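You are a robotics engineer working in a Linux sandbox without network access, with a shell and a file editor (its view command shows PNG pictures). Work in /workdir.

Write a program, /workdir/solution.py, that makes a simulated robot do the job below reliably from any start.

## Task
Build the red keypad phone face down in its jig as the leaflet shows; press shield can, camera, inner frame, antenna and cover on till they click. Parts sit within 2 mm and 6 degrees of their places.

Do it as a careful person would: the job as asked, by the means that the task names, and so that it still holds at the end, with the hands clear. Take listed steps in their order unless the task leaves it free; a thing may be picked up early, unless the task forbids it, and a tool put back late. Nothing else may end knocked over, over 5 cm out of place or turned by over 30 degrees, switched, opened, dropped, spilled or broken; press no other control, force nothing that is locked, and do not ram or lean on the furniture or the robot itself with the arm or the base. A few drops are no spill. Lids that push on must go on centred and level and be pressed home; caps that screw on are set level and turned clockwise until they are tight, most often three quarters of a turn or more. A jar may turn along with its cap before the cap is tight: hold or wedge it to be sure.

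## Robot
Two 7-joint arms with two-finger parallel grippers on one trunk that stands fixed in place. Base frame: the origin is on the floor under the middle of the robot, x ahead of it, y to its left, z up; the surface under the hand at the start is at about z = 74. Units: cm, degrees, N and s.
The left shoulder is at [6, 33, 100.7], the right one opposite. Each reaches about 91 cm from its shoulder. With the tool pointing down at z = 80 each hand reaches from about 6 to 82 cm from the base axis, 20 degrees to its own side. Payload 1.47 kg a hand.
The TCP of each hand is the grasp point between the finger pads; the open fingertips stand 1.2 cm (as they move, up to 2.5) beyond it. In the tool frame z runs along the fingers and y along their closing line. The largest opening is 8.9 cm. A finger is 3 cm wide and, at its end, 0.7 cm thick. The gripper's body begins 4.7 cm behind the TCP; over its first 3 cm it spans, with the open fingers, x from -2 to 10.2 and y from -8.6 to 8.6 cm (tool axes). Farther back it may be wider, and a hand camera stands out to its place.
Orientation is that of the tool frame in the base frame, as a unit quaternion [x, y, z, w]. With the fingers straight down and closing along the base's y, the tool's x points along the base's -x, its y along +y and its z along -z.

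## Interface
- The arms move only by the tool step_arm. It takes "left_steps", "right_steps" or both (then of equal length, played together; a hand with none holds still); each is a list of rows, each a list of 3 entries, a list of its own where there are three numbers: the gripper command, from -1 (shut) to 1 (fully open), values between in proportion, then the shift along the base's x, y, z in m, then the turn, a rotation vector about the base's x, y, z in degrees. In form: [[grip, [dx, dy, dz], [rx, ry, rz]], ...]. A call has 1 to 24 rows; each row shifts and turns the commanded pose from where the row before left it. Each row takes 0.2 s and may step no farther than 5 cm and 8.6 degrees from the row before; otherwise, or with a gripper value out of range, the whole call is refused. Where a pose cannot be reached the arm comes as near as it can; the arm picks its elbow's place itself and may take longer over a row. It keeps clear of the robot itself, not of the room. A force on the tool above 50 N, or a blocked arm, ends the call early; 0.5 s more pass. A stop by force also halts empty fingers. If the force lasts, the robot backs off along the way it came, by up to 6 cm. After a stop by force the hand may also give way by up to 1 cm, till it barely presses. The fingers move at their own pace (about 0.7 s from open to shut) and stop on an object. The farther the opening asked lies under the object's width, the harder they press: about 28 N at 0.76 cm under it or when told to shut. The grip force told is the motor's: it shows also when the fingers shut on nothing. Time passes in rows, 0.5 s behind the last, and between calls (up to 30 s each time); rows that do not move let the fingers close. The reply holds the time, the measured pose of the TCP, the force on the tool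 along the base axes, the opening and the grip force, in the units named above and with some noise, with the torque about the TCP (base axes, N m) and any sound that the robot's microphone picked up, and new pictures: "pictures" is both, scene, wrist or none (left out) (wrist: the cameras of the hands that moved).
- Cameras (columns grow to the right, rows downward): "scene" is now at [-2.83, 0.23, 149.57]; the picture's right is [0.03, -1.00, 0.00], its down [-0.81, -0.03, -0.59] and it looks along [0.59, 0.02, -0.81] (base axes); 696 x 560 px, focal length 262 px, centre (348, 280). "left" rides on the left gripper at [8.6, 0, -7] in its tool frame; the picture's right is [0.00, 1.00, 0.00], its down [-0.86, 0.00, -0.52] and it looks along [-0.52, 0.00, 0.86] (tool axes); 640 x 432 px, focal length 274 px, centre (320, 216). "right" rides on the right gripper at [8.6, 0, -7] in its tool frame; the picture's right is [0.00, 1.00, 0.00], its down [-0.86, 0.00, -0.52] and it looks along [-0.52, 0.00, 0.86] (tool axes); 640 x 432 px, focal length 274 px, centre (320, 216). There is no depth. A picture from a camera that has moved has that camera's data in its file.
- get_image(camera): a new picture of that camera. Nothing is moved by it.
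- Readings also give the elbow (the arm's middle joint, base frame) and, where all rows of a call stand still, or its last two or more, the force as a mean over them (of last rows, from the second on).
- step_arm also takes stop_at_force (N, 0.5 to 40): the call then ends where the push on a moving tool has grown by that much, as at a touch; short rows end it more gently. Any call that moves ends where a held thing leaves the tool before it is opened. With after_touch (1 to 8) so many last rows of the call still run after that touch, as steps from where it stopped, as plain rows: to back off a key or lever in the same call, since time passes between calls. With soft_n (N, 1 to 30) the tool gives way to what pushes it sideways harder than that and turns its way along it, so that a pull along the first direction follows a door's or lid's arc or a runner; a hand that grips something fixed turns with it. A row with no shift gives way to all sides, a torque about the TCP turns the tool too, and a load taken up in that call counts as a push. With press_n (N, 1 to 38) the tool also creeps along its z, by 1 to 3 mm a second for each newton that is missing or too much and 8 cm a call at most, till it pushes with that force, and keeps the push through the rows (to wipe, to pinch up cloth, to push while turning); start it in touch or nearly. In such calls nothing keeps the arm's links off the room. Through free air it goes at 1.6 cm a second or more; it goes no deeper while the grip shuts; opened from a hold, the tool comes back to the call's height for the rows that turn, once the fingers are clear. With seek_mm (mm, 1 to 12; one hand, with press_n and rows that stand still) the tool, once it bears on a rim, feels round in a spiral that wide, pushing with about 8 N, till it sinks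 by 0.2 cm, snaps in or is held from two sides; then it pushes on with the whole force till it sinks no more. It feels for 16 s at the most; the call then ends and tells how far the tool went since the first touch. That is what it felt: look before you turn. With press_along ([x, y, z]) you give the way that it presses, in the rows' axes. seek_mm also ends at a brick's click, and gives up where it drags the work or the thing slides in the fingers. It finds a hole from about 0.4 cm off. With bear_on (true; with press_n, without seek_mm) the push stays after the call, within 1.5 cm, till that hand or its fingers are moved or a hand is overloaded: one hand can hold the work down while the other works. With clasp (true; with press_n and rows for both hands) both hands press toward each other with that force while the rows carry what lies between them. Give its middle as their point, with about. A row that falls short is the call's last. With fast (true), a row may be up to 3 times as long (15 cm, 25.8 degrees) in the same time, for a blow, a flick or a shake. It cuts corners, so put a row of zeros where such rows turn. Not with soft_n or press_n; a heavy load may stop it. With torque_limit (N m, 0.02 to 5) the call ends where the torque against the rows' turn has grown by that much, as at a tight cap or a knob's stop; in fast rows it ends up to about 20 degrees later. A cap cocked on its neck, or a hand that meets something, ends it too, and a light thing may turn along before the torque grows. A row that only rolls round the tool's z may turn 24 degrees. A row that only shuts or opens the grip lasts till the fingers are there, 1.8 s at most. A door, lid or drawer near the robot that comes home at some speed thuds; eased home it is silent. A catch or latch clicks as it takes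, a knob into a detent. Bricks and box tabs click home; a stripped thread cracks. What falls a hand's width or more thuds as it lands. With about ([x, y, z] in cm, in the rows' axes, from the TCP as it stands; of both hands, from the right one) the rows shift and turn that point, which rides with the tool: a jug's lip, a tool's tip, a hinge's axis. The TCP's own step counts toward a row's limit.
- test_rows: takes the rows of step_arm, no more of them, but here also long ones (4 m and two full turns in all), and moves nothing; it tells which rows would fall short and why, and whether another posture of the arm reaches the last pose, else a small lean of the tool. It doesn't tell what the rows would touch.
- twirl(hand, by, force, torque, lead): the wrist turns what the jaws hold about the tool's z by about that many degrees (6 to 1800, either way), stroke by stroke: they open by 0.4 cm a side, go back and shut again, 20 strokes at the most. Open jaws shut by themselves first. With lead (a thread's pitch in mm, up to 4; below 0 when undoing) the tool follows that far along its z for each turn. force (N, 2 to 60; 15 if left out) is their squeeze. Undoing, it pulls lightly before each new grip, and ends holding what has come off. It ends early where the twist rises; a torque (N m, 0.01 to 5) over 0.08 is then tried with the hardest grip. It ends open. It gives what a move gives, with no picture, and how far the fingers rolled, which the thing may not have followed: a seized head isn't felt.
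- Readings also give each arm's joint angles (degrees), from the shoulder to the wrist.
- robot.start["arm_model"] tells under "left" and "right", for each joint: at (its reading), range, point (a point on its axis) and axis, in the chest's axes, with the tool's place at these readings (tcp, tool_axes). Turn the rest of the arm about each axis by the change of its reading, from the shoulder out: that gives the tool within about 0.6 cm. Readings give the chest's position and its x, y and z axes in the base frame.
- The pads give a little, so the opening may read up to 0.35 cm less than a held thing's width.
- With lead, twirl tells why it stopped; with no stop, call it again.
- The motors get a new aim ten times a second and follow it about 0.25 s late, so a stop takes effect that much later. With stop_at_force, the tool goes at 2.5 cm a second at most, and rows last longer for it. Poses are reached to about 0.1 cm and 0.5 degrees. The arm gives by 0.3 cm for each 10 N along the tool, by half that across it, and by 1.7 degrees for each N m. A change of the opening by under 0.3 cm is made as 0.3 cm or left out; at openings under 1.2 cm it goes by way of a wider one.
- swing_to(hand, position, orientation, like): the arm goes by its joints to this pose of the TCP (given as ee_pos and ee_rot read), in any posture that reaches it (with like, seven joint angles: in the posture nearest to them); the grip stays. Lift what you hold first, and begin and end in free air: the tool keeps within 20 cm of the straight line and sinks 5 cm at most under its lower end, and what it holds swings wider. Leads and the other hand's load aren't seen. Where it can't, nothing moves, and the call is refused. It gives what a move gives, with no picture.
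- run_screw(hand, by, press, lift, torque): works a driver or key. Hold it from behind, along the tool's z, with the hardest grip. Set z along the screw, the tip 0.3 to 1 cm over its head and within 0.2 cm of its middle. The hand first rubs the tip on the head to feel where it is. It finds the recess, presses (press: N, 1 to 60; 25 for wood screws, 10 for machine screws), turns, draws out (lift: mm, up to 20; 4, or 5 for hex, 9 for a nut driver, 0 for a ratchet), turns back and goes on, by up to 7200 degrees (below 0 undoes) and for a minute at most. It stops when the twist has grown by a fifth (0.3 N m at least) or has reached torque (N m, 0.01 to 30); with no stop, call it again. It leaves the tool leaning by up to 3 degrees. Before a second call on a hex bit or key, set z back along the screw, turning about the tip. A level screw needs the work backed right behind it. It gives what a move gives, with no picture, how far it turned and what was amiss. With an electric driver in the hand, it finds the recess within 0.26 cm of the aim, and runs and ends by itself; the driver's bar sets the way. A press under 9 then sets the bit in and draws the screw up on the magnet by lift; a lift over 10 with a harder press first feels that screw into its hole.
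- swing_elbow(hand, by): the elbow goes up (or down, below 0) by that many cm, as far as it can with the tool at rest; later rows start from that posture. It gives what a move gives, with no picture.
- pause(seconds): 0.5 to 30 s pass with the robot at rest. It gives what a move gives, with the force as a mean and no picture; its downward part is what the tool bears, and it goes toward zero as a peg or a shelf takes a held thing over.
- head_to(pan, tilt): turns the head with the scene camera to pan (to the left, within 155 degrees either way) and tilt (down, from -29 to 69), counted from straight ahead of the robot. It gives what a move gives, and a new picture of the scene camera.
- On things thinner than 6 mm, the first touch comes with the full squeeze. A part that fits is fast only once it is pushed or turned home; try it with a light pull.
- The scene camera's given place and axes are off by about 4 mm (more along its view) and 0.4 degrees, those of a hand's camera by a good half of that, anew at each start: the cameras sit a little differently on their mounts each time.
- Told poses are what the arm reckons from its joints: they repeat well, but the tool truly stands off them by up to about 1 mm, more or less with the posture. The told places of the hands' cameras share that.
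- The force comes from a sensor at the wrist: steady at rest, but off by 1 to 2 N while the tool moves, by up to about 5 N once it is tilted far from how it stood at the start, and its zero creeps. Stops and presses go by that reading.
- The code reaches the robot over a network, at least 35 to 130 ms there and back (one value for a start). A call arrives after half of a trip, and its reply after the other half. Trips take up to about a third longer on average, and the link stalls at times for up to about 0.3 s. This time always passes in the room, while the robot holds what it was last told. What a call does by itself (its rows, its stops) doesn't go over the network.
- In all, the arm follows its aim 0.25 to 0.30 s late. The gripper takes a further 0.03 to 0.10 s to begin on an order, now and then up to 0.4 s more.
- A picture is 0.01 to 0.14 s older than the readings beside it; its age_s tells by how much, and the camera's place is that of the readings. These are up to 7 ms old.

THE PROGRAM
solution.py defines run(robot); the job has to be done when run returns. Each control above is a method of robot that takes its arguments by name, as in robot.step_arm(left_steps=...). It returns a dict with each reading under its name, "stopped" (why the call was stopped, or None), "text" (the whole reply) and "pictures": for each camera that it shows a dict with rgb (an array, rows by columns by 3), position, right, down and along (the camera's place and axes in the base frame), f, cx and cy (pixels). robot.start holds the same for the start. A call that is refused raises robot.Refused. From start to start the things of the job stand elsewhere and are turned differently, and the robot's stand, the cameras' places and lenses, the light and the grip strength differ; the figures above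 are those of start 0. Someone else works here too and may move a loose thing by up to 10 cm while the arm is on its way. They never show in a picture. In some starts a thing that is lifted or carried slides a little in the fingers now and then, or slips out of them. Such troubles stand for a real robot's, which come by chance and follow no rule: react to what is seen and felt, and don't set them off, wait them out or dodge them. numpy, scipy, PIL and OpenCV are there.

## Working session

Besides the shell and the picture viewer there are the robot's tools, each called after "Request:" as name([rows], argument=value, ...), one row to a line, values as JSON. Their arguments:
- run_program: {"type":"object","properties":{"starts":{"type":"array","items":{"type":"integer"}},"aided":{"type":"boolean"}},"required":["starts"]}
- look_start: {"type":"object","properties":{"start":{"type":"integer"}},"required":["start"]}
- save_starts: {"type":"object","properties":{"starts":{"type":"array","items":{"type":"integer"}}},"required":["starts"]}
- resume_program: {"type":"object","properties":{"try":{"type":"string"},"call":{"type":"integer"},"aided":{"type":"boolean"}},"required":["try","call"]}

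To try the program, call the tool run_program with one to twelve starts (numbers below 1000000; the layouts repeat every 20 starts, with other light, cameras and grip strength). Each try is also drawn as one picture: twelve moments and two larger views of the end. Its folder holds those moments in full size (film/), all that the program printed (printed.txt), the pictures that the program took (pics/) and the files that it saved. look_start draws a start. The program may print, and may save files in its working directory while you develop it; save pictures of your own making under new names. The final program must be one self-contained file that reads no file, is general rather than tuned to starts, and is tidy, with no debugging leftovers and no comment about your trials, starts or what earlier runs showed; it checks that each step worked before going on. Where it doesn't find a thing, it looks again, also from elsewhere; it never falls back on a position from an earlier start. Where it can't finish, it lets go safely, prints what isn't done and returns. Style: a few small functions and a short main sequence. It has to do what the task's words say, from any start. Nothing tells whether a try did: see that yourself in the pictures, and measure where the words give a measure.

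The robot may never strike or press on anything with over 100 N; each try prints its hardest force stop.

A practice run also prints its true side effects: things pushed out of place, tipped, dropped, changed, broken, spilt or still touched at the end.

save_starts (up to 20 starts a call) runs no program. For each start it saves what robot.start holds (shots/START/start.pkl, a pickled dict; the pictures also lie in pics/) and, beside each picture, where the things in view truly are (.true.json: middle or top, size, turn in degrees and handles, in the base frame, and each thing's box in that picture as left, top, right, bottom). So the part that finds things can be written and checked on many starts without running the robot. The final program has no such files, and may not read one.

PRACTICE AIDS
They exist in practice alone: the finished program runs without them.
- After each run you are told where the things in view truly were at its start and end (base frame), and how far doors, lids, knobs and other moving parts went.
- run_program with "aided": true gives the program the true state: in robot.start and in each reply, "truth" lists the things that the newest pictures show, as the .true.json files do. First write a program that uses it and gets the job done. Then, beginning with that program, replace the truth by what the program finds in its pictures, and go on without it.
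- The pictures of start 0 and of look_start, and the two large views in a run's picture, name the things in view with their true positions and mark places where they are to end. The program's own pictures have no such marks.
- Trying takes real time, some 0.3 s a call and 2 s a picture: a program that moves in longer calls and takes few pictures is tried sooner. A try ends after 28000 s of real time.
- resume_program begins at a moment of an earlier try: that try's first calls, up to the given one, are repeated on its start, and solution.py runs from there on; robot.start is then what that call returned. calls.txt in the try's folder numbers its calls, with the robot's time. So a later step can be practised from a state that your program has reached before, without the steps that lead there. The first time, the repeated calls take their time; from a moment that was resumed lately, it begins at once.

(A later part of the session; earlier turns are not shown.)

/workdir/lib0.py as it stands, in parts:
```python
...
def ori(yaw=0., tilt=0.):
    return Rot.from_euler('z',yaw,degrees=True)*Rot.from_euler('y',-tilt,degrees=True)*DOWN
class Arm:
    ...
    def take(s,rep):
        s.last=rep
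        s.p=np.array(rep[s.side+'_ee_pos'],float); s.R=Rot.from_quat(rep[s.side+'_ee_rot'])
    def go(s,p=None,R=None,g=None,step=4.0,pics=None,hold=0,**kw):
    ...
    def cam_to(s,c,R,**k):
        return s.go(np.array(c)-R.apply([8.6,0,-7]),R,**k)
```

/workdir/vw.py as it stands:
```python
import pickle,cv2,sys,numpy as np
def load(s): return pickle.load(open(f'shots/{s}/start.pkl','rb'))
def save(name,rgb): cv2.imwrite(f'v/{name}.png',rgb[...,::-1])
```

View /workdir/v/b.png

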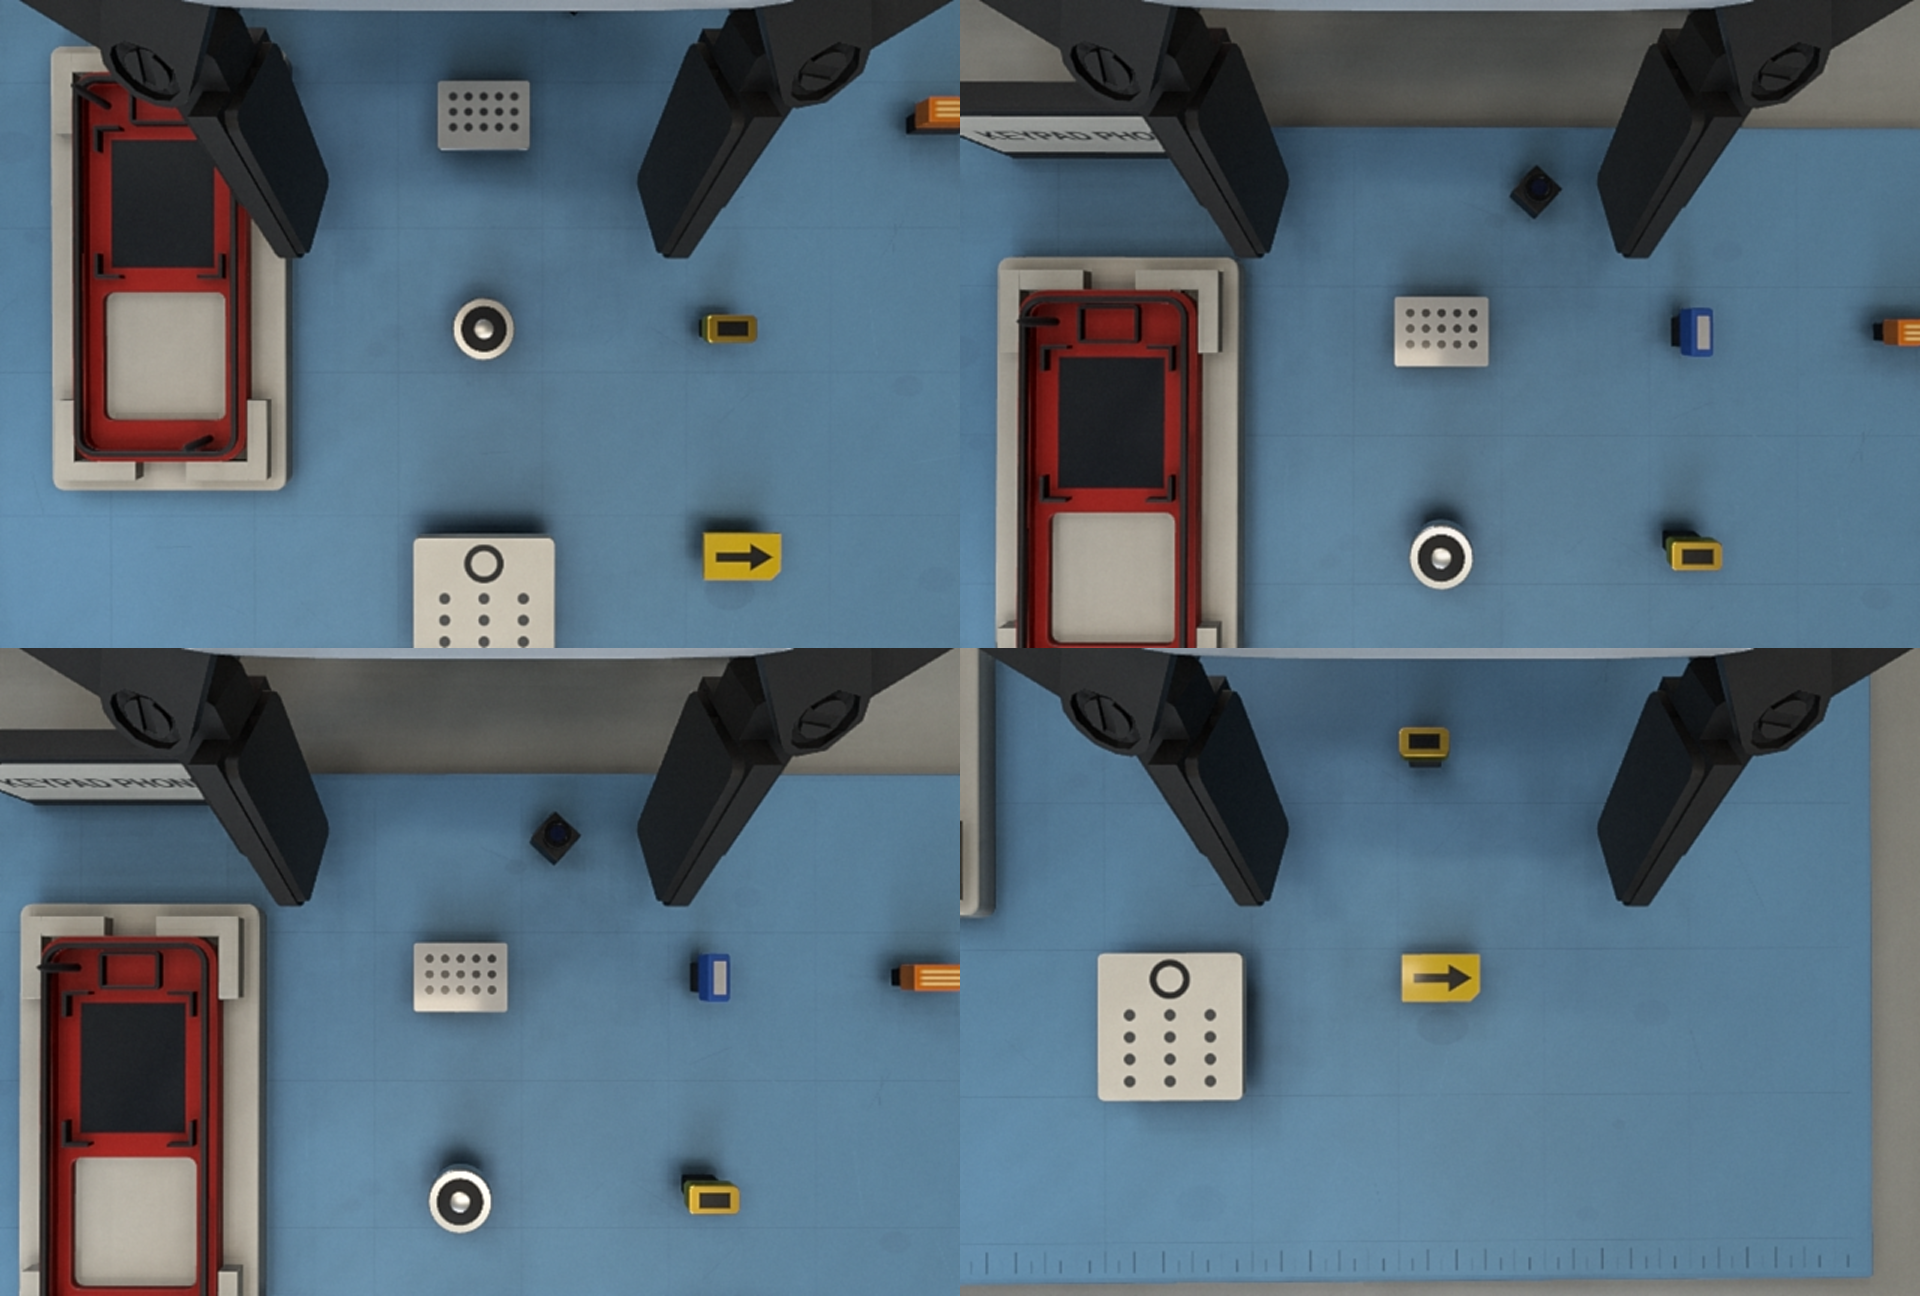

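View /workdir/runs/003_start3/film.png

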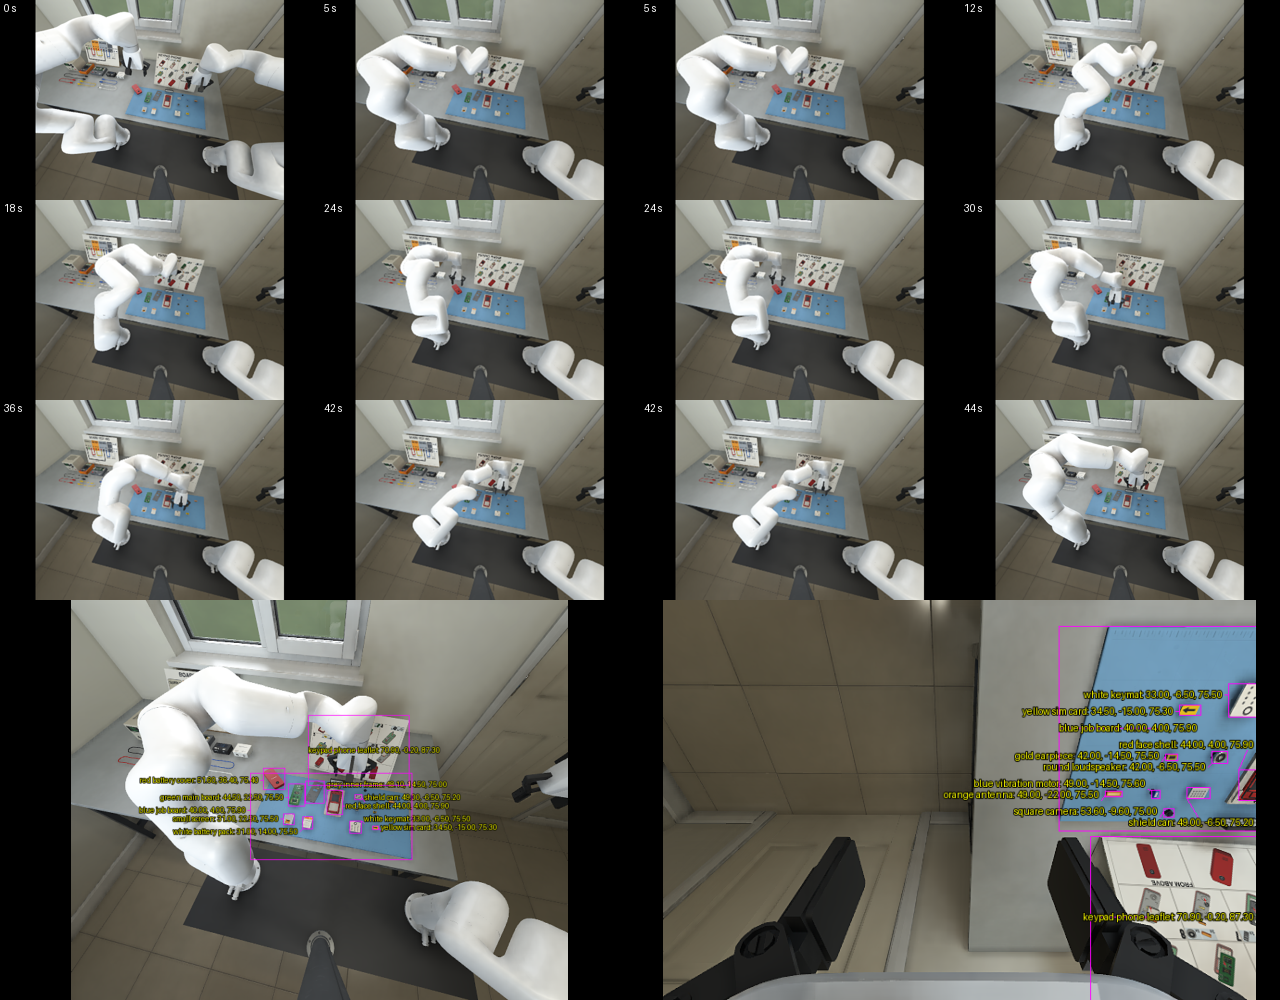

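```bash
cd /workdir; cat lib0.py > solution.py; cat >> solution.py <<'E'
np.set_printoptions(precision=3,suppress=True)
def run(robot):
    L=Arm(robot,'left'); A=Arm(robot,'right')
    out={}
    def shot(n,c):
        p=robot.get_image(camera=c)['pictures'][c]; out[n]=p
    L.go([35,40,108],ori())
    tgt=np.array([30,-22,80.])
    rep=A.go(tgt,ori(),hold=2); print(rep['text'])
    def err(): return A.p-tgt, np.degrees((A.R*ori().inv()).as_rotvec())
    print('first',err())
    for i in range(3):
        rep=robot.step_arm(right_steps=[[1,[0,0,0],[0,0,0]]]); A.take(rep); print('zero',err(),rep['clock'])
    for i in range(4):
        A.go(tgt,ori()); print('corr',err())
    for i in range(6):
        rep=robot.step_arm(right_steps=[[1,[0.0002,0,0],[0,0,0]]]); A.take(rep); print('x+.02',err())
    for i in range(6):
        rep=robot.step_arm(right_steps=[[1,[0,0.0002,0],[0,0,0]]]); A.take(rep); print('y+.02',err())
    for gap in (8.9,7,5.6,5,4,3,2,1.2,0.6,0):
        g=gap/8.9*2-1
        A.go([30,-22,78.],ori(),g=g,hold=3)
        f0=A.last['right_force']
        shot('gap%.1f'%gap,'right')
        A.go([30,-22,75.],ori(),step=0.15,stop_at_force=3)
        print('gap',gap,A.last['right_finger_gap'],A.last['right_finger_force'],'z',A.p,f0,A.last['right_force'],A.last['stopped'])
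        rep=robot.step_arm(right_steps=[[g,[0,0,-0.001],[0,0,0]],[g,[0,0,0],[0,0,0]],[g,[0,0,0],[0,0,0]]]); A.take(rep); print('   deeper',A.p,A.last['right_force'])
        rep=robot.step_arm(right_steps=[[g,[0,0,-0.002],[0,0,0]],[g,[0,0,0],[0,0,0]],[g,[0,0,0],[0,0,0]]]); A.take(rep); print('   deeper',A.p,A.last['right_force'])
        A.go([30,-22,78.],ori())
    print(A.last['text'])
    # look at right fingers with the left camera
    A.go([40,-8,92],ori(),g=-0.5,hold=3)
    R=Rot.from_euler('z',-90,degrees=True)*ori(0,40)
    L.cam_to([40,20,100],R)
    L.cam_to([40,8,95],R,hold=2); shot('side','left'); out['side']['other']=(A.p,A.R.as_quat(),A.last['right_finger_gap'])
    for gap in (0,2,5):
        A.go([40,-8,92],ori(-90),g=gap/8.9*2-1,hold=3); shot('front%d'%gap,'left'); out['front%d'%gap]['other']=(A.p,A.R.as_quat(),A.last['right_finger_gap'])
    pickle.dump(out,open('d.pkl','wb'))
E
```

```text
(no output)
```

Request:
run_program(starts=[3])

```text
start 3: the program ran to its end; ended at 108 s after 91 calls; force stops 0; side effects: none; picture: runs/004_start3/film.png
truly, at the start (base frame, cm): gold earpiece middle [42.0, -14.5, 75.5], turned -90.0 degrees; small screen middle [31.0, 22.5, 75.5], turned -90.0 degrees; white keymat middle [33.0, -6.5, 75.5], turned -90.0 degrees; green main board middle [44.5, 22.5, 75.5], turned -90.0 degrees; blue vibration motor middle [49.0, -14.5, 75.6], turned -90.0 degrees; yellow sim card middle [34.5, -15.0, 75.3], turned -90.0 degrees; round loudspeaker middle [42.0, -6.5, 75.5], turned -90.0 degrees; white battery pack middle [31.0, 14.0, 75.5], turned -90.0 degrees; shield can middle [49.0, -6.5, 75.2], turned -90.0 degrees; square camera middle [53.6, -9.6, 75.0], turned -133.0 degrees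; grey inner frame middle [48.1, 14.5, 75.0], turned -102.0 degrees; orange antenna middle [49.0, -22.0, 75.5], turned -90.0 degrees; red battery cover middle [51.6, 36.4, 75.4], turned 138.0 degrees; red face shell middle [44.0, 4.0, 75.9], turned -90.0 degrees; blue job board middle [40.0, 4.0, 75.9], turned -90.0 degrees; keypad phone leaflet middle [70.9, -0.2, 87.3], turned -94.0 degrees
truly, at the end (base frame, cm): gold earpiece middle [42.0, -14.5, 75.5], turned -90.0 degrees; small screen middle [31.0, 22.5, 75.5], turned -90.0 degrees; white keymat middle [33.0, -6.5, 75.5], turned -90.0 degrees; green main board middle [44.5, 22.5, 75.5], turned -90.0 degrees; blue vibration motor middle [49.0, -14.5, 75.6], turned -90.0 degrees; yellow sim card middle [34.5, -15.0, 75.3], turned -90.0 degrees; round loudspeaker middle [42.0, -6.5, 75.5], turned -90.0 degrees; white battery pack middle [31.0, 14.0, 75.5], turned -90.0 degrees; shield can middle [49.0, -6.5, 75.2], turned -90.0 degrees; square camera middle [53.6, -9.6, 75.0], turned -133.0 degrees; grey inner frame middle [48.1, 14.5, 75.0], turned -102.0 degrees; orange antenna middle [49.0, -22.0, 75.5], turned -90.0 degrees; red battery cover middle [51.6, 36.4, 75.4], turned 138.0 degrees; red face shell middle [44.0, 4.0, 75.9], turned -90.0 degrees; blue job board middle [40.0, 4.0, 75.9], turned -90.0 degrees; keypad phone leaflet middle [70.9, -0.2, 87.3], turned -94.0 degrees
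anded pose now lies on the row's line, as far along as the tool got
   deeper [ 29.98 -21.92  77.15] [-1.6, 1.4, 3.3]
   deeper [ 29.98 -21.89  77.14] [-3.8, -1.1, 10.7]
stopped stopped in row 9 (right hand): the force on the tool changed by as much as was asked; the commanded pose now lies on the row's line, as far along as the tool got
gap 1.2 1.21 0.0 z [ 30.07 -21.95  77.14] [0.0, 0.2, -0.1] [0.3, 0.0, 0.5] stopped in row 9 (right hand): the force on the tool changed by as much as was asked; the commanded pose now lies on the row's line, as far along as the tool got
   deeper [ 30.07 -21.94  77.13] [-0.8, -0.4, 3.5]
   deeper [ 30.07 -21.93  77.13] [-3.4, -1.7, 10.9]
stopped stopped in row 9 (right hand): the force on the tool changed by as much as was asked; the commanded pose now lies on the row's line, as far along as the tool got
gap 0.6 0.59 0.0 z [ 29.98 -22.03  77.12] [0.4, 0.0, -0.1] [0.1, 0.0, 0.2] stopped in row 9 (right hand): the force on the tool changed by as much as was asked; the commanded pose now lies on the row's line, as far along as the tool got
   deeper [ 29.98 -22.02  77.11] [-0.7, -0.3, 3.5]
   deeper [ 29.99 -22.01  77.11] [-3.1, -2.0, 10.7]
stopped stopped in row 8 (right hand): the force on the tool changed by as much as was asked; the commanded pose now lies on the row's line, as far along as the tool got
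gap 0 0.0 22.1 z [ 30.02 -21.91  77.07] [0.1, 0.0, -0.3] [0.0, 0.0, 0.4] stopped in row 8 (right hand): the force on the tool changed by as much as was asked; the commanded pose now lies on the row's line, as far along as the tool got
   deeper [ 30.02 -21.91  77.06] [-0.7, -1.0, 3.3]
   deeper [ 30.03 -21.9   77.05] [-2.9, -2.3, 10.5]
clock: 94.0
left_ee_pos: [35.04, 39.93, 108.0]
left_ee_rot: [0.0, 1.0, -0.001, -0.001]
left_force: [-0.2, -0.1, 0.1]
left_wrist_torque: [0.0, -0.03, 0.0]
left_finger_gap: 8.89
left_finger_force: 0.0
left_joint angles: [48.8, -50.7, -37.7, 127.5, -28.4, 95.8, -160.4]
left_elbow: [-4.78, 50.2, 122.49]
right_ee_pos: [29.99, -22.08, 77.73]
right_ee_rot: [-0.001, 1.0, -0.003, 0.003]
right_force: [0.0, -0.4, 0.3]
right_wrist_torque: [0.04, -0.01, -0.01]
right_finger_gap: 0.0
right_finger_force: 22.2
right_joint angles: [67.0, -21.0, -51.9, 168.8, -36.2, 29.2, -130.6]
right_elbow: [6.9, -41.5, 129.19]
right joints allow a turn about the tool's z of: [360.0, -60.0]
chest position: [0.0, -0.02, 100.7]
chest axes: [[1.0, 0.0, 0.0], [0.0, 1.0, 0.0001], [0.0, -0.0001, 1.0]]
head pan, tilt: [11.6, 56.9]
```

```bash
cd /workdir; grep -v '^stopped' runs/004_start3/printed.txt | sed 's/stopped in row.*//' | head -75; python3 -c "
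from vw import *
d=pickle.load(open('runs/004_start3/d.pkl','rb'))
f=lambda k:d[k]['rgb'][::-1,::-1]
z=lambda a,s:cv2.resize(a,None,fx=s,fy=s,interpolation=cv2.INTER_CUBIC)
save('b',np.vstack([np.hstack([z(f(i),1.5) for i in r]) for r in (('side','front0'),('front2','front5'))]))
save('a',np.vstack([np.hstack([z(d['gap'+i]['rgb'],1) for i in r]) for r in (('8.9','5.6','4.0'),('2.0','1.2','0.0'))]))
"
```

```text
clock: 4.9
left_ee_pos: [35.05, 39.92, 108.0]
left_ee_rot: [0.0, 1.0, 0.0, -0.001]
left_force: [-0.2, -0.2, -0.1]
left_mean force: [-0.13, -0.06, -0.16]
left_wrist_torque: [0.02, -0.03, 0.0]
left_finger_gap: 8.89
left_finger_force: 0.2
left_joint angles: [48.8, -50.7, -37.7, 127.5, -28.4, 95.8, -160.4]
left_elbow: [-4.78, 50.2, 122.49]
right_ee_pos: [29.93, -21.98, 79.99]
right_ee_rot: [-0.001, 1.0, -0.001, 0.0]
right_force: [-0.1, 0.0, 0.1]
right_mean force: [0.16, 0.02, -0.24]
right_wrist_torque: [0.0, -0.01, 0.01]
right_finger_gap: 8.89
right_finger_force: 0.0
right_joint angles: [66.1, -29.0, -50.2, 167.9, -37.5, 37.9, -129.2]
right_elbow: [5.11, -44.92, 127.99]
right joints allow a turn about the tool's z of: [360.0, -60.0]
chest position: [0.0, -0.01, 100.7]
chest axes: [[1.0, 0.0, 0.0], [0.0, 1.0, 0.0], [0.0, 0.0, 1.0]]
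head pan, tilt: [11.6, 56.9]
first (array([-0.07,  0.02, -0.01]), array([-0.115,  0.   ,  0.115]))
zero (array([-0.04,  0.03,  0.01]), array([-0.115, -0.115,  0.115])) 5.7
zero (array([-0.05,  0.03,  0.  ]), array([-0.115,  0.   ,  0.115])) 6.5
zero (array([-0.04,  0.03,  0.01]), array([-0.115, -0.115,  0.115])) 7.3
corr (array([ 0.06, -0.06,  0.03]), array([-0.115, -0.115,  0.115]))
corr (array([-0.07, -0.01,  0.01]), array([ 0.458,  0.115, -0.344]))
corr (array([ 0.03,  0.06, -0.08]), array([-0.115, -0.115,  0.115]))
corr (array([-0.07,  0.02,  0.01]), array([-0.115, -0.115,  0.115]))
x+.02 (array([-0.06,  0.02,  0.01]), array([-0.115, -0.115,  0.115]))
x+.02 (array([ 0.07, -0.07,  0.02]), array([-0.115,  0.   ,  0.115]))
x+.02 (array([ 0.05, -0.07,  0.02]), array([-0.115,  0.   ,  0.115]))
x+.02 (array([ 0.06, -0.06,  0.02]), array([-0.115, -0.115,  0.115]))
x+.02 (array([ 0.06, -0.07,  0.02]), array([-0.115, -0.115,  0.115]))
x+.02 (array([ 0.06, -0.07,  0.02]), array([-0.115, -0.115,  0.115]))
y+.02 (array([ 0.06, -0.07,  0.02]), array([-0.115,  0.   ,  0.115]))
y+.02 (array([0.15, 0.06, 0.03]), array([-0.115,  0.   ,  0.115]))
y+.02 (array([0.14, 0.05, 0.03]), array([-0.115, -0.115,  0.115]))
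y+.02 (array([0.15, 0.05, 0.03]), array([-0.115, -0.115,  0.115]))
y+.02 (array([0.15, 0.05, 0.03]), array([-0.115, -0.115,  0.115]))
y+.02 (array([0.14, 0.05, 0.03]), array([-0.115,  0.   ,  0.115]))
gap 8.9 8.89 0.1 z [ 29.94 -21.99  75.85] [0.2, 0.0, 0.3] [0.3, -0.5, 0.9] 
   deeper [ 29.94 -21.99  75.84] [-1.1, -0.8, 4.0]
   deeper [ 29.94 -21.99  75.83] [-4.0, -2.5, 12.0]
gap 7 6.98 0.8 z [ 30.1  -22.03  76.52] [0.0, -0.1, 0.0] [-0.2, -0.1, 0.9] 
   deeper [ 30.11 -22.01  76.51] [-1.2, -0.2, 3.5]
   deeper [ 30.12 -22.    76.44] [-4.0, -1.6, 11.1]
gap 5.6 5.62 0.0 z [ 29.98 -22.02  76.84] [0.3, 0.0, -0.1] [0.3, -0.1, 0.8] 
   deeper [ 29.98 -22.    76.83] [-0.6, -0.2, 3.3]
   deeper [ 29.99 -21.97  76.8 ] [-3.4, -1.4, 11.0]
gap 5 4.99 0.0 z [ 30.   -21.94  76.93] [0.3, -0.2, -0.1] [-0.1, 0.0, 0.1] 
   deeper [ 30.01 -21.92  76.92] [-0.9, -0.1, 3.4]
   deeper [ 30.01 -21.9   76.9 ] [-3.5, -1.4, 10.5]
gap 4 4.02 0.0 z [ 30.01 -22.01  77.05] [0.2, -0.2, -0.1] [0.3, 0.2, 0.3] 
   deeper [ 30.01 -22.    77.04] [-0.6, -0.4, 3.3]
   deeper [ 30.02 -22.01  77.03] [-3.6, 0.2, 10.2]
gap 3 3.0 0.0 z [ 29.98 -21.94  77.12] [0.3, 0.0, -0.3] [0.1, 0.1, 0.7] 
   deeper [ 29.98 -21.93  77.11] [-1.0, -0.4, 3.7]
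   deeper [ 29.98 -21.95  77.11] [-4.0, 0.4, 10.4]
gap 2 1.99 0.1 z [ 29.98 -21.89  77.15] [-0.1, 0.1, 0.0] [0.1, 0.2, 0.5] 
   deeper [ 29.98 -21.92  77.15] [-1.6, 1.4, 3.3]
   deeper [ 29.98 -21.89  77.14] [-3.8, -1.1, 10.7]
gap 1.2 1.21 0.0 z [ 30.07 -21.95  77.14] [0.0, 0.2, -0.1] [0.3, 0.0, 0.5] 
   deeper [ 30.07 -21.94  77.13] [-0.8, -0.4, 3.5]
   deeper [ 30.07 -21.93  77.13] [-3.4, -1.7, 10.9]
gap 0.6 0.59 0.0 z [ 29.98 -22.03  77.12] [0.4, 0.0, -0.1] [0.1, 0.0, 0.2] 
   deeper [ 29.98 -22.02  77.11] [-0.7, -0.3, 3.5]
   deeper [ 29.99 -22.01  77.11] [-3.1, -2.0, 10.7]
gap 0 0.0 22.1 z [ 30.02 -21.91  77.07] [0.1, 0.0, -0.3] [0.0, 0.0, 0.4] 
   deeper [ 30.02 -21.91  77.06] [-0.7, -1.0, 3.3]
   deeper [ 30.03 -21.9   77.05] [-2.9, -2.3, 10.5]
clock: 94.0
left_ee_pos: [35.04, 39.93, 108.0]
```

View /workdir/v/b.png

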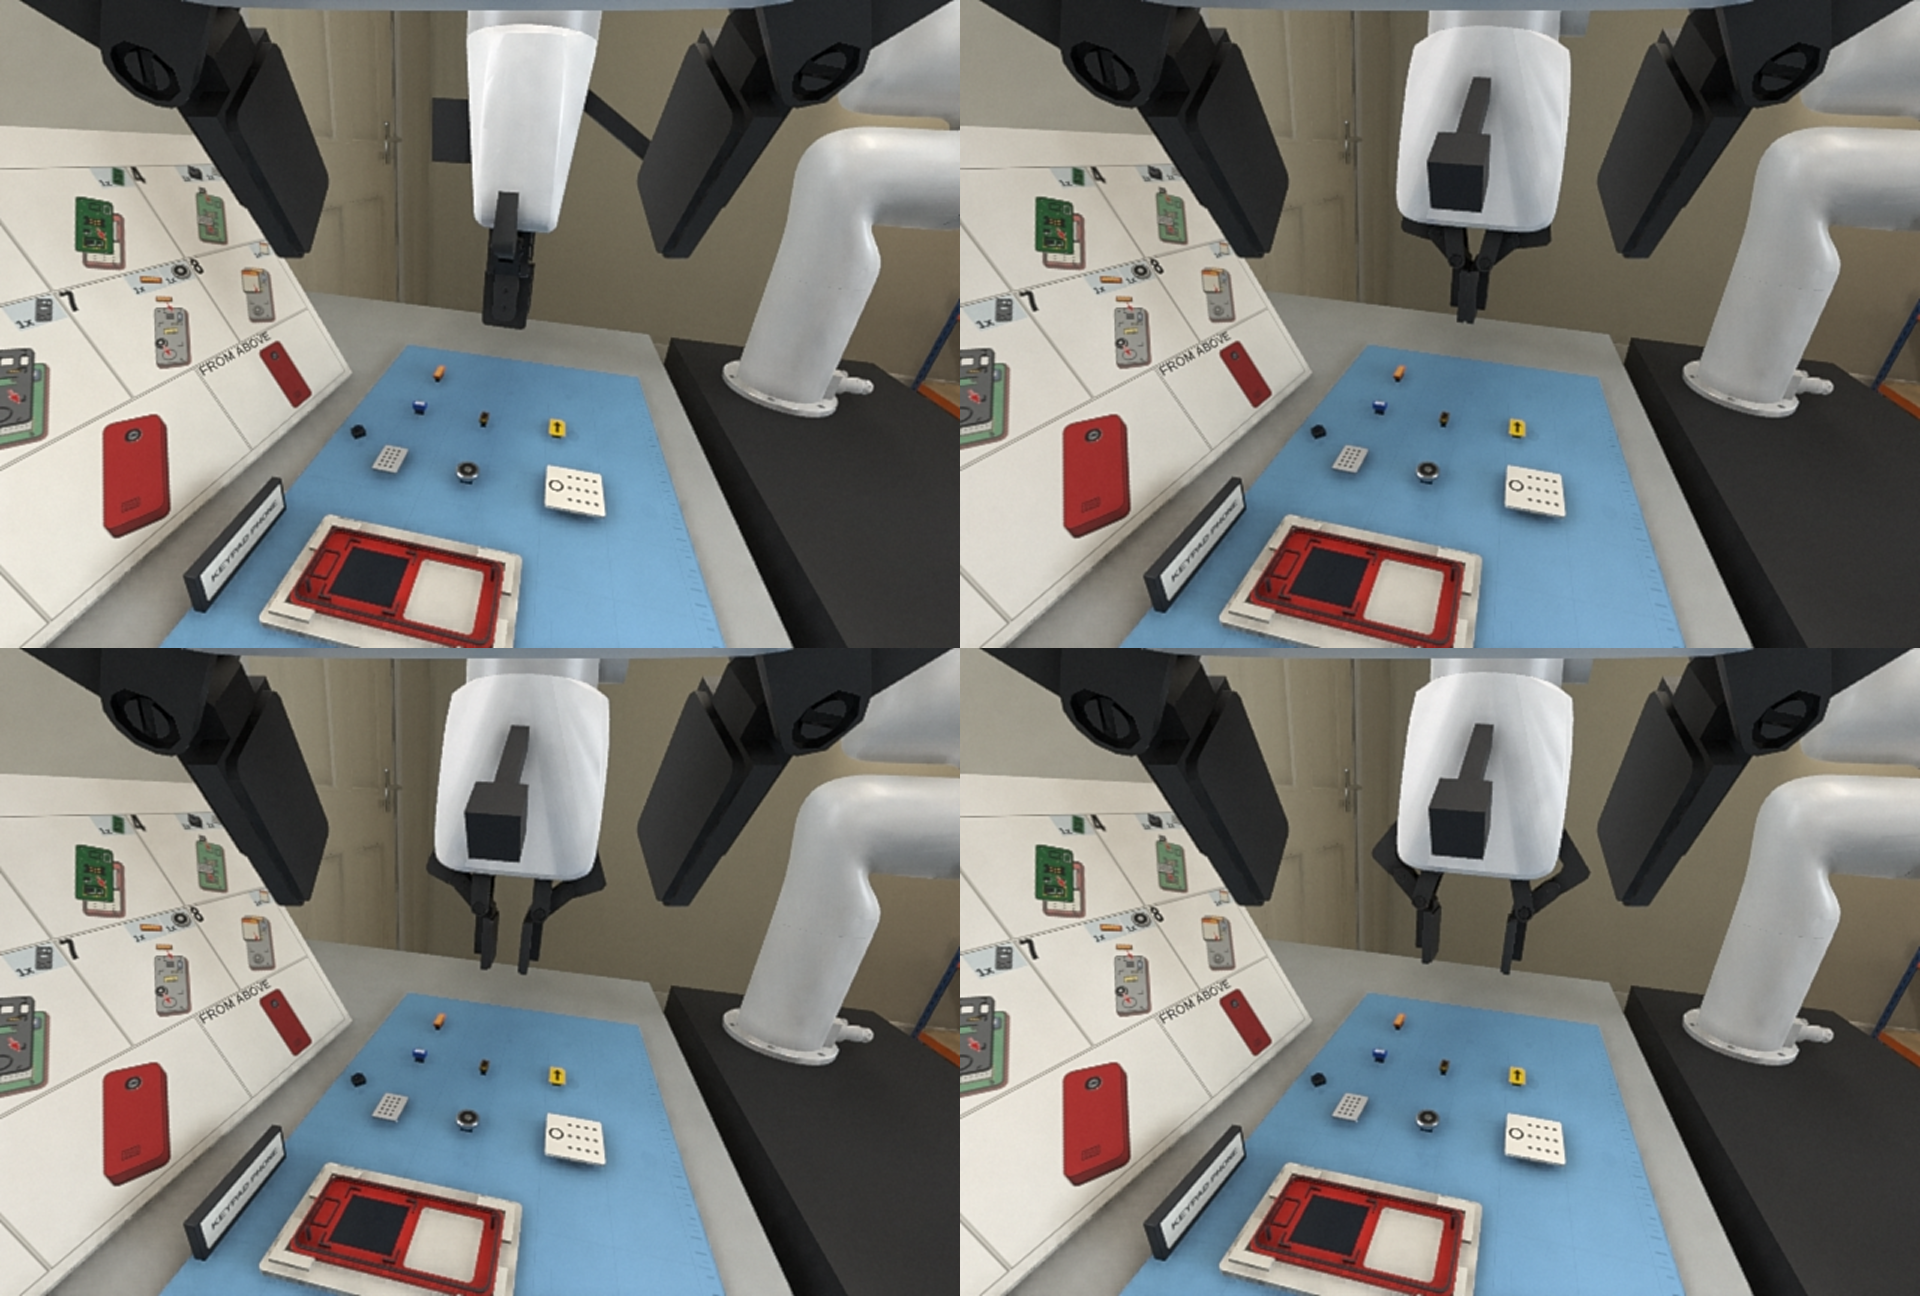

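View /workdir/v/a.png

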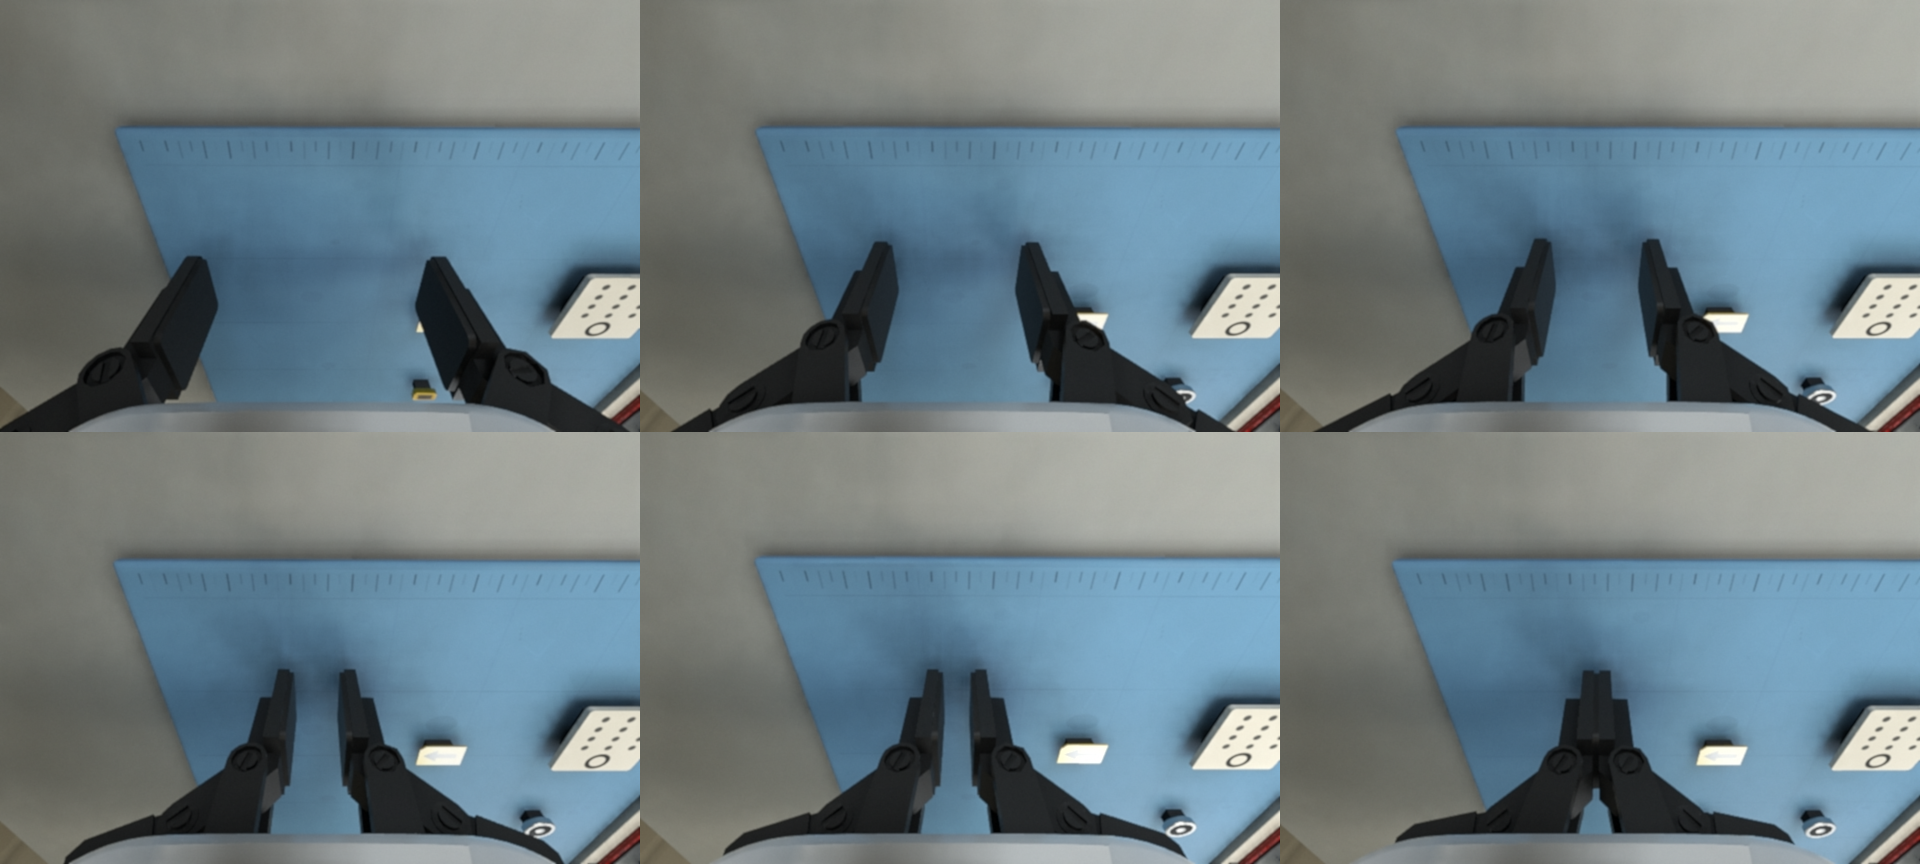

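```bash
cd /workdir; cat lib0.py > solution.py; cat >> solution.py <<'E'
np.set_printoptions(precision=3,suppress=True,linewidth=200)
def run(robot):
    L=Arm(robot,'left'); A=Arm(robot,'right')
    L.go([35,40,108],ori())
    tgt=np.array([48,2,82.])
    rep=A.go(tgt,ori(),hold=2,g=0)
    log=[]
    cmd=np.zeros(3)
    def st(d,tag,n=1,**k):
        nonlocal cmd
        rep=robot.step_arm(right_steps=[[0,list(np.array(d)/100/n),[0,0,0]]]*n,**k); A.take(rep); cmd=cmd+d
        e=A.p-tgt-cmd
        print(tag,cmd,A.p-tgt,'err',e,np.degrees((A.R*ori().inv()).as_rotvec()),rep['right_joint angles'])
    for i in range(20): st([0.02,0,0],'x+')
    for i in range(20): st([-0.02,0,0],'x-')
    for i in range(12): st([0,0,-0.05],'z-')
    for i in range(12): st([0,0,0.05],'z+')
    for i in range(4):
        st([0,0,-1.],'Z-'); st([0,0,1.],'Z+')
    for i in range(4):
        st([0,0,-1.],'Z-slow',10); st([0,0,1.],'Z+slow',10)
    for i in range(3):
        st([0,0,-1.],'Z-saf',5,stop_at_force=5); st([0,0,1.],'Z+saf',5,stop_at_force=5)
    for i in range(3):
        st([0,0,-1.],'Z-soft',5,soft_n=5); st([0,0,1.],'Z+soft',5,soft_n=5)
    for i in range(3):
        A.take(robot.pause(seconds=2)); print('pause',A.p-tgt)
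E
```

```text
(no output)
```

Request:
run_program(starts=[3], aided=true)

```text
start 3: the program ran to its end; ended at 112 s after 97 calls; force stops 0; side effects: none; picture: runs/005_start3/film.png
truly, at the start (base frame, cm): gold earpiece middle [42.0, -14.5, 75.5], turned -90.0 degrees; small screen middle [31.0, 22.5, 75.5], turned -90.0 degrees; white keymat middle [33.0, -6.5, 75.5], turned -90.0 degrees; green main board middle [44.5, 22.5, 75.5], turned -90.0 degrees; blue vibration motor middle [49.0, -14.5, 75.6], turned -90.0 degrees; yellow sim card middle [34.5, -15.0, 75.3], turned -90.0 degrees; round loudspeaker middle [42.0, -6.5, 75.5], turned -90.0 degrees; white battery pack middle [31.0, 14.0, 75.5], turned -90.0 degrees; shield can middle [49.0, -6.5, 75.2], turned -90.0 degrees; square camera middle [53.6, -9.6, 75.0], turned -133.0 degrees; grey inner frame middle [48.1, 14.5, 75.0], turned -102.0 degrees; orange antenna middle [49.0, -22.0, 75.5], turned -90.0 degrees; red battery cover middle [51.6, 36.4, 75.4], turned 138.0 degrees; red face shell middle [44.0, 4.0, 75.9], turned -90.0 degrees; blue job board middle [40.0, 4.0, 75.9], turned -90.0 degrees; keypad phone leaflet middle [70.9, -0.2, 87.3], turned -94.0 degrees
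truly, at the end (base frame, cm): gold earpiece middle [42.0, -14.5, 75.5], turned -90.0 degrees; small screen middle [31.0, 22.5, 75.5], turned -90.0 degrees; white keymat middle [33.0, -6.5, 75.5], turned -90.0 degrees; green main board middle [44.5, 22.5, 75.5], turned -90.0 degrees; blue vibration motor middle [49.0, -14.5, 75.6], turned -90.0 degrees; yellow sim card middle [34.5, -15.0, 75.3], turned -90.0 degrees; round loudspeaker middle [42.0, -6.5, 75.5], turned -90.0 degrees; white battery pack middle [31.0, 14.0, 75.5], turned -90.0 degrees; shield can middle [49.0, -6.5, 75.2], turned -90.0 degrees; square camera middle [53.6, -9.6, 75.0], turned -133.0 degrees; grey inner frame middle [48.1, 14.5, 75.0], turned -102.0 degrees; orange antenna middle [49.0, -22.0, 75.5], turned -90.0 degrees; red battery cover middle [51.6, 36.4, 75.4], turned 138.0 degrees; red face shell middle [44.0, 4.0, 75.9], turned -90.0 degrees; blue job board middle [40.0, 4.0, 75.9], turned -90.0 degrees; keypad phone leaflet middle [70.9, -0.2, 87.3], turned -94.0 degrees
115] [78.3, 32.8, -43.2, 108.1, 29.0, 50.4, -159.6]
Z-slow [-0.  0. -1.] [-0.04 -0.01 -1.07] err [-0.04 -0.01 -0.07] [0.115 0.115 0.115] [77.5, 33.8, -42.2, 108.3, 29.7, 49.3, -160.0]
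Z+slow [-0.  0.  0.] [-0.04 -0.01  0.  ] err [-0.04 -0.01  0.  ] [0.115 0.    0.115] [77.9, 32.6, -42.8, 108.2, 28.6, 50.3, -159.3]
Z-slow [-0.  0. -1.] [-0.05 -0.02 -1.02] err [-0.05 -0.02 -0.02] [0.115 0.115 0.115] [77.2, 33.6, -41.8, 108.4, 29.3, 49.2, -159.7]
Z+slow [-0.  0.  0.] [-0.02 -0.03 -0.07] err [-0.02 -0.03 -0.07] [0.115 0.    0.115] [77.5, 32.5, -42.3, 108.3, 28.3, 50.1, -159.1]
Z-slow [-0.  0. -1.] [-0.04  0.   -1.08] err [-0.04  0.   -0.08] [0.115 0.115 0.115] [76.7, 33.5, -41.3, 108.4, 29.0, 49.0, -159.6]
Z+slow [-0.  0.  0.] [-0.03  0.01 -0.06] err [-0.03  0.01 -0.06] [0.115 0.    0.115] [77.1, 32.3, -41.9, 108.2, 27.9, 50.0, -158.9]
Z-saf [-0.  0. -1.] [ 0.02 -0.02 -1.08] err [ 0.02 -0.02 -0.08] [0.115 0.115 0.115] [77.4, 33.9, -42.2, 108.3, 29.8, 49.3, -160.1]
Z+saf [-0.  0.  0.] [ 0.02 -0.02 -0.06] err [ 0.02 -0.02 -0.06] [0.115 0.    0.115] [77.8, 32.7, -42.8, 108.1, 28.7, 50.3, -159.4]
Z-saf [-0.  0. -1.] [-0.1   0.01 -1.04] err [-0.1   0.01 -0.04] [0.115 0.115 0.115] [77.2, 33.6, -41.8, 108.5, 29.4, 49.1, -159.8]
Z+saf [-0.  0.  0.] [ 0.01  0.   -0.05] err [ 0.01  0.   -0.05] [0.115 0.    0.115] [77.4, 32.6, -42.3, 108.1, 28.3, 50.2, -159.2]
Z-saf [-0.  0. -1.] [-0.03  0.03 -1.04] err [-0.03  0.03 -0.04] [0.115 0.115 0.115] [76.8, 33.4, -41.4, 108.4, 29.0, 49.1, -159.5]
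Z+saf [-0.  0.  0.] [-0.04  0.03 -0.01] err [-0.04  0.03 -0.01] [0.115 0.    0.115] [77.1, 32.3, -41.9, 108.2, 27.9, 50.1, -158.9]
Z-soft [-0.  0. -1.] [-0.03  0.03 -1.  ] err [-0.03  0.03  0.  ] [0.115 0.115 0.115] [76.4, 33.3, -41.0, 108.4, 28.6, 49.0, -159.3]
Z+soft [-0.  0.  0.] [-0.01  0.02 -0.06] err [-0.01  0.02 -0.06] [0.115 0.    0.115] [76.7, 32.2, -41.4, 108.2, 27.6, 49.9, -158.7]
Z-soft [-0.  0. -1.] [ 0.    0.02 -1.08] err [ 0.    0.02 -0.08] [0.115 0.115 0.115] [76.0, 33.2, -40.5, 108.4, 28.3, 48.8, -159.1]
Z+soft [-0.  0.  0.] [-0.03 -0.02 -0.02] err [-0.03 -0.02 -0.02] [0.115 0.    0.115] [76.4, 31.9, -41.0, 108.3, 27.2, 49.8, -158.5]
Z-soft [-0.  0. -1.] [-0.05  0.   -1.08] err [-0.05  0.   -0.08] [0.115 0.115 0.115] [75.7, 33.0, -40.0, 108.5, 28.0, 48.7, -158.9]
Z+soft [-0.  0.  0.] [-0.07 -0.04 -0.04] err [-0.07 -0.04 -0.04] [0.115 0.    0.115] [76.1, 31.7, -40.6, 108.4, 26.9, 49.6, -158.3]
pause [-0.06 -0.05 -0.04]
pause [-0.06 -0.05 -0.04]
pause [-0.06 -0.04 -0.04]
```

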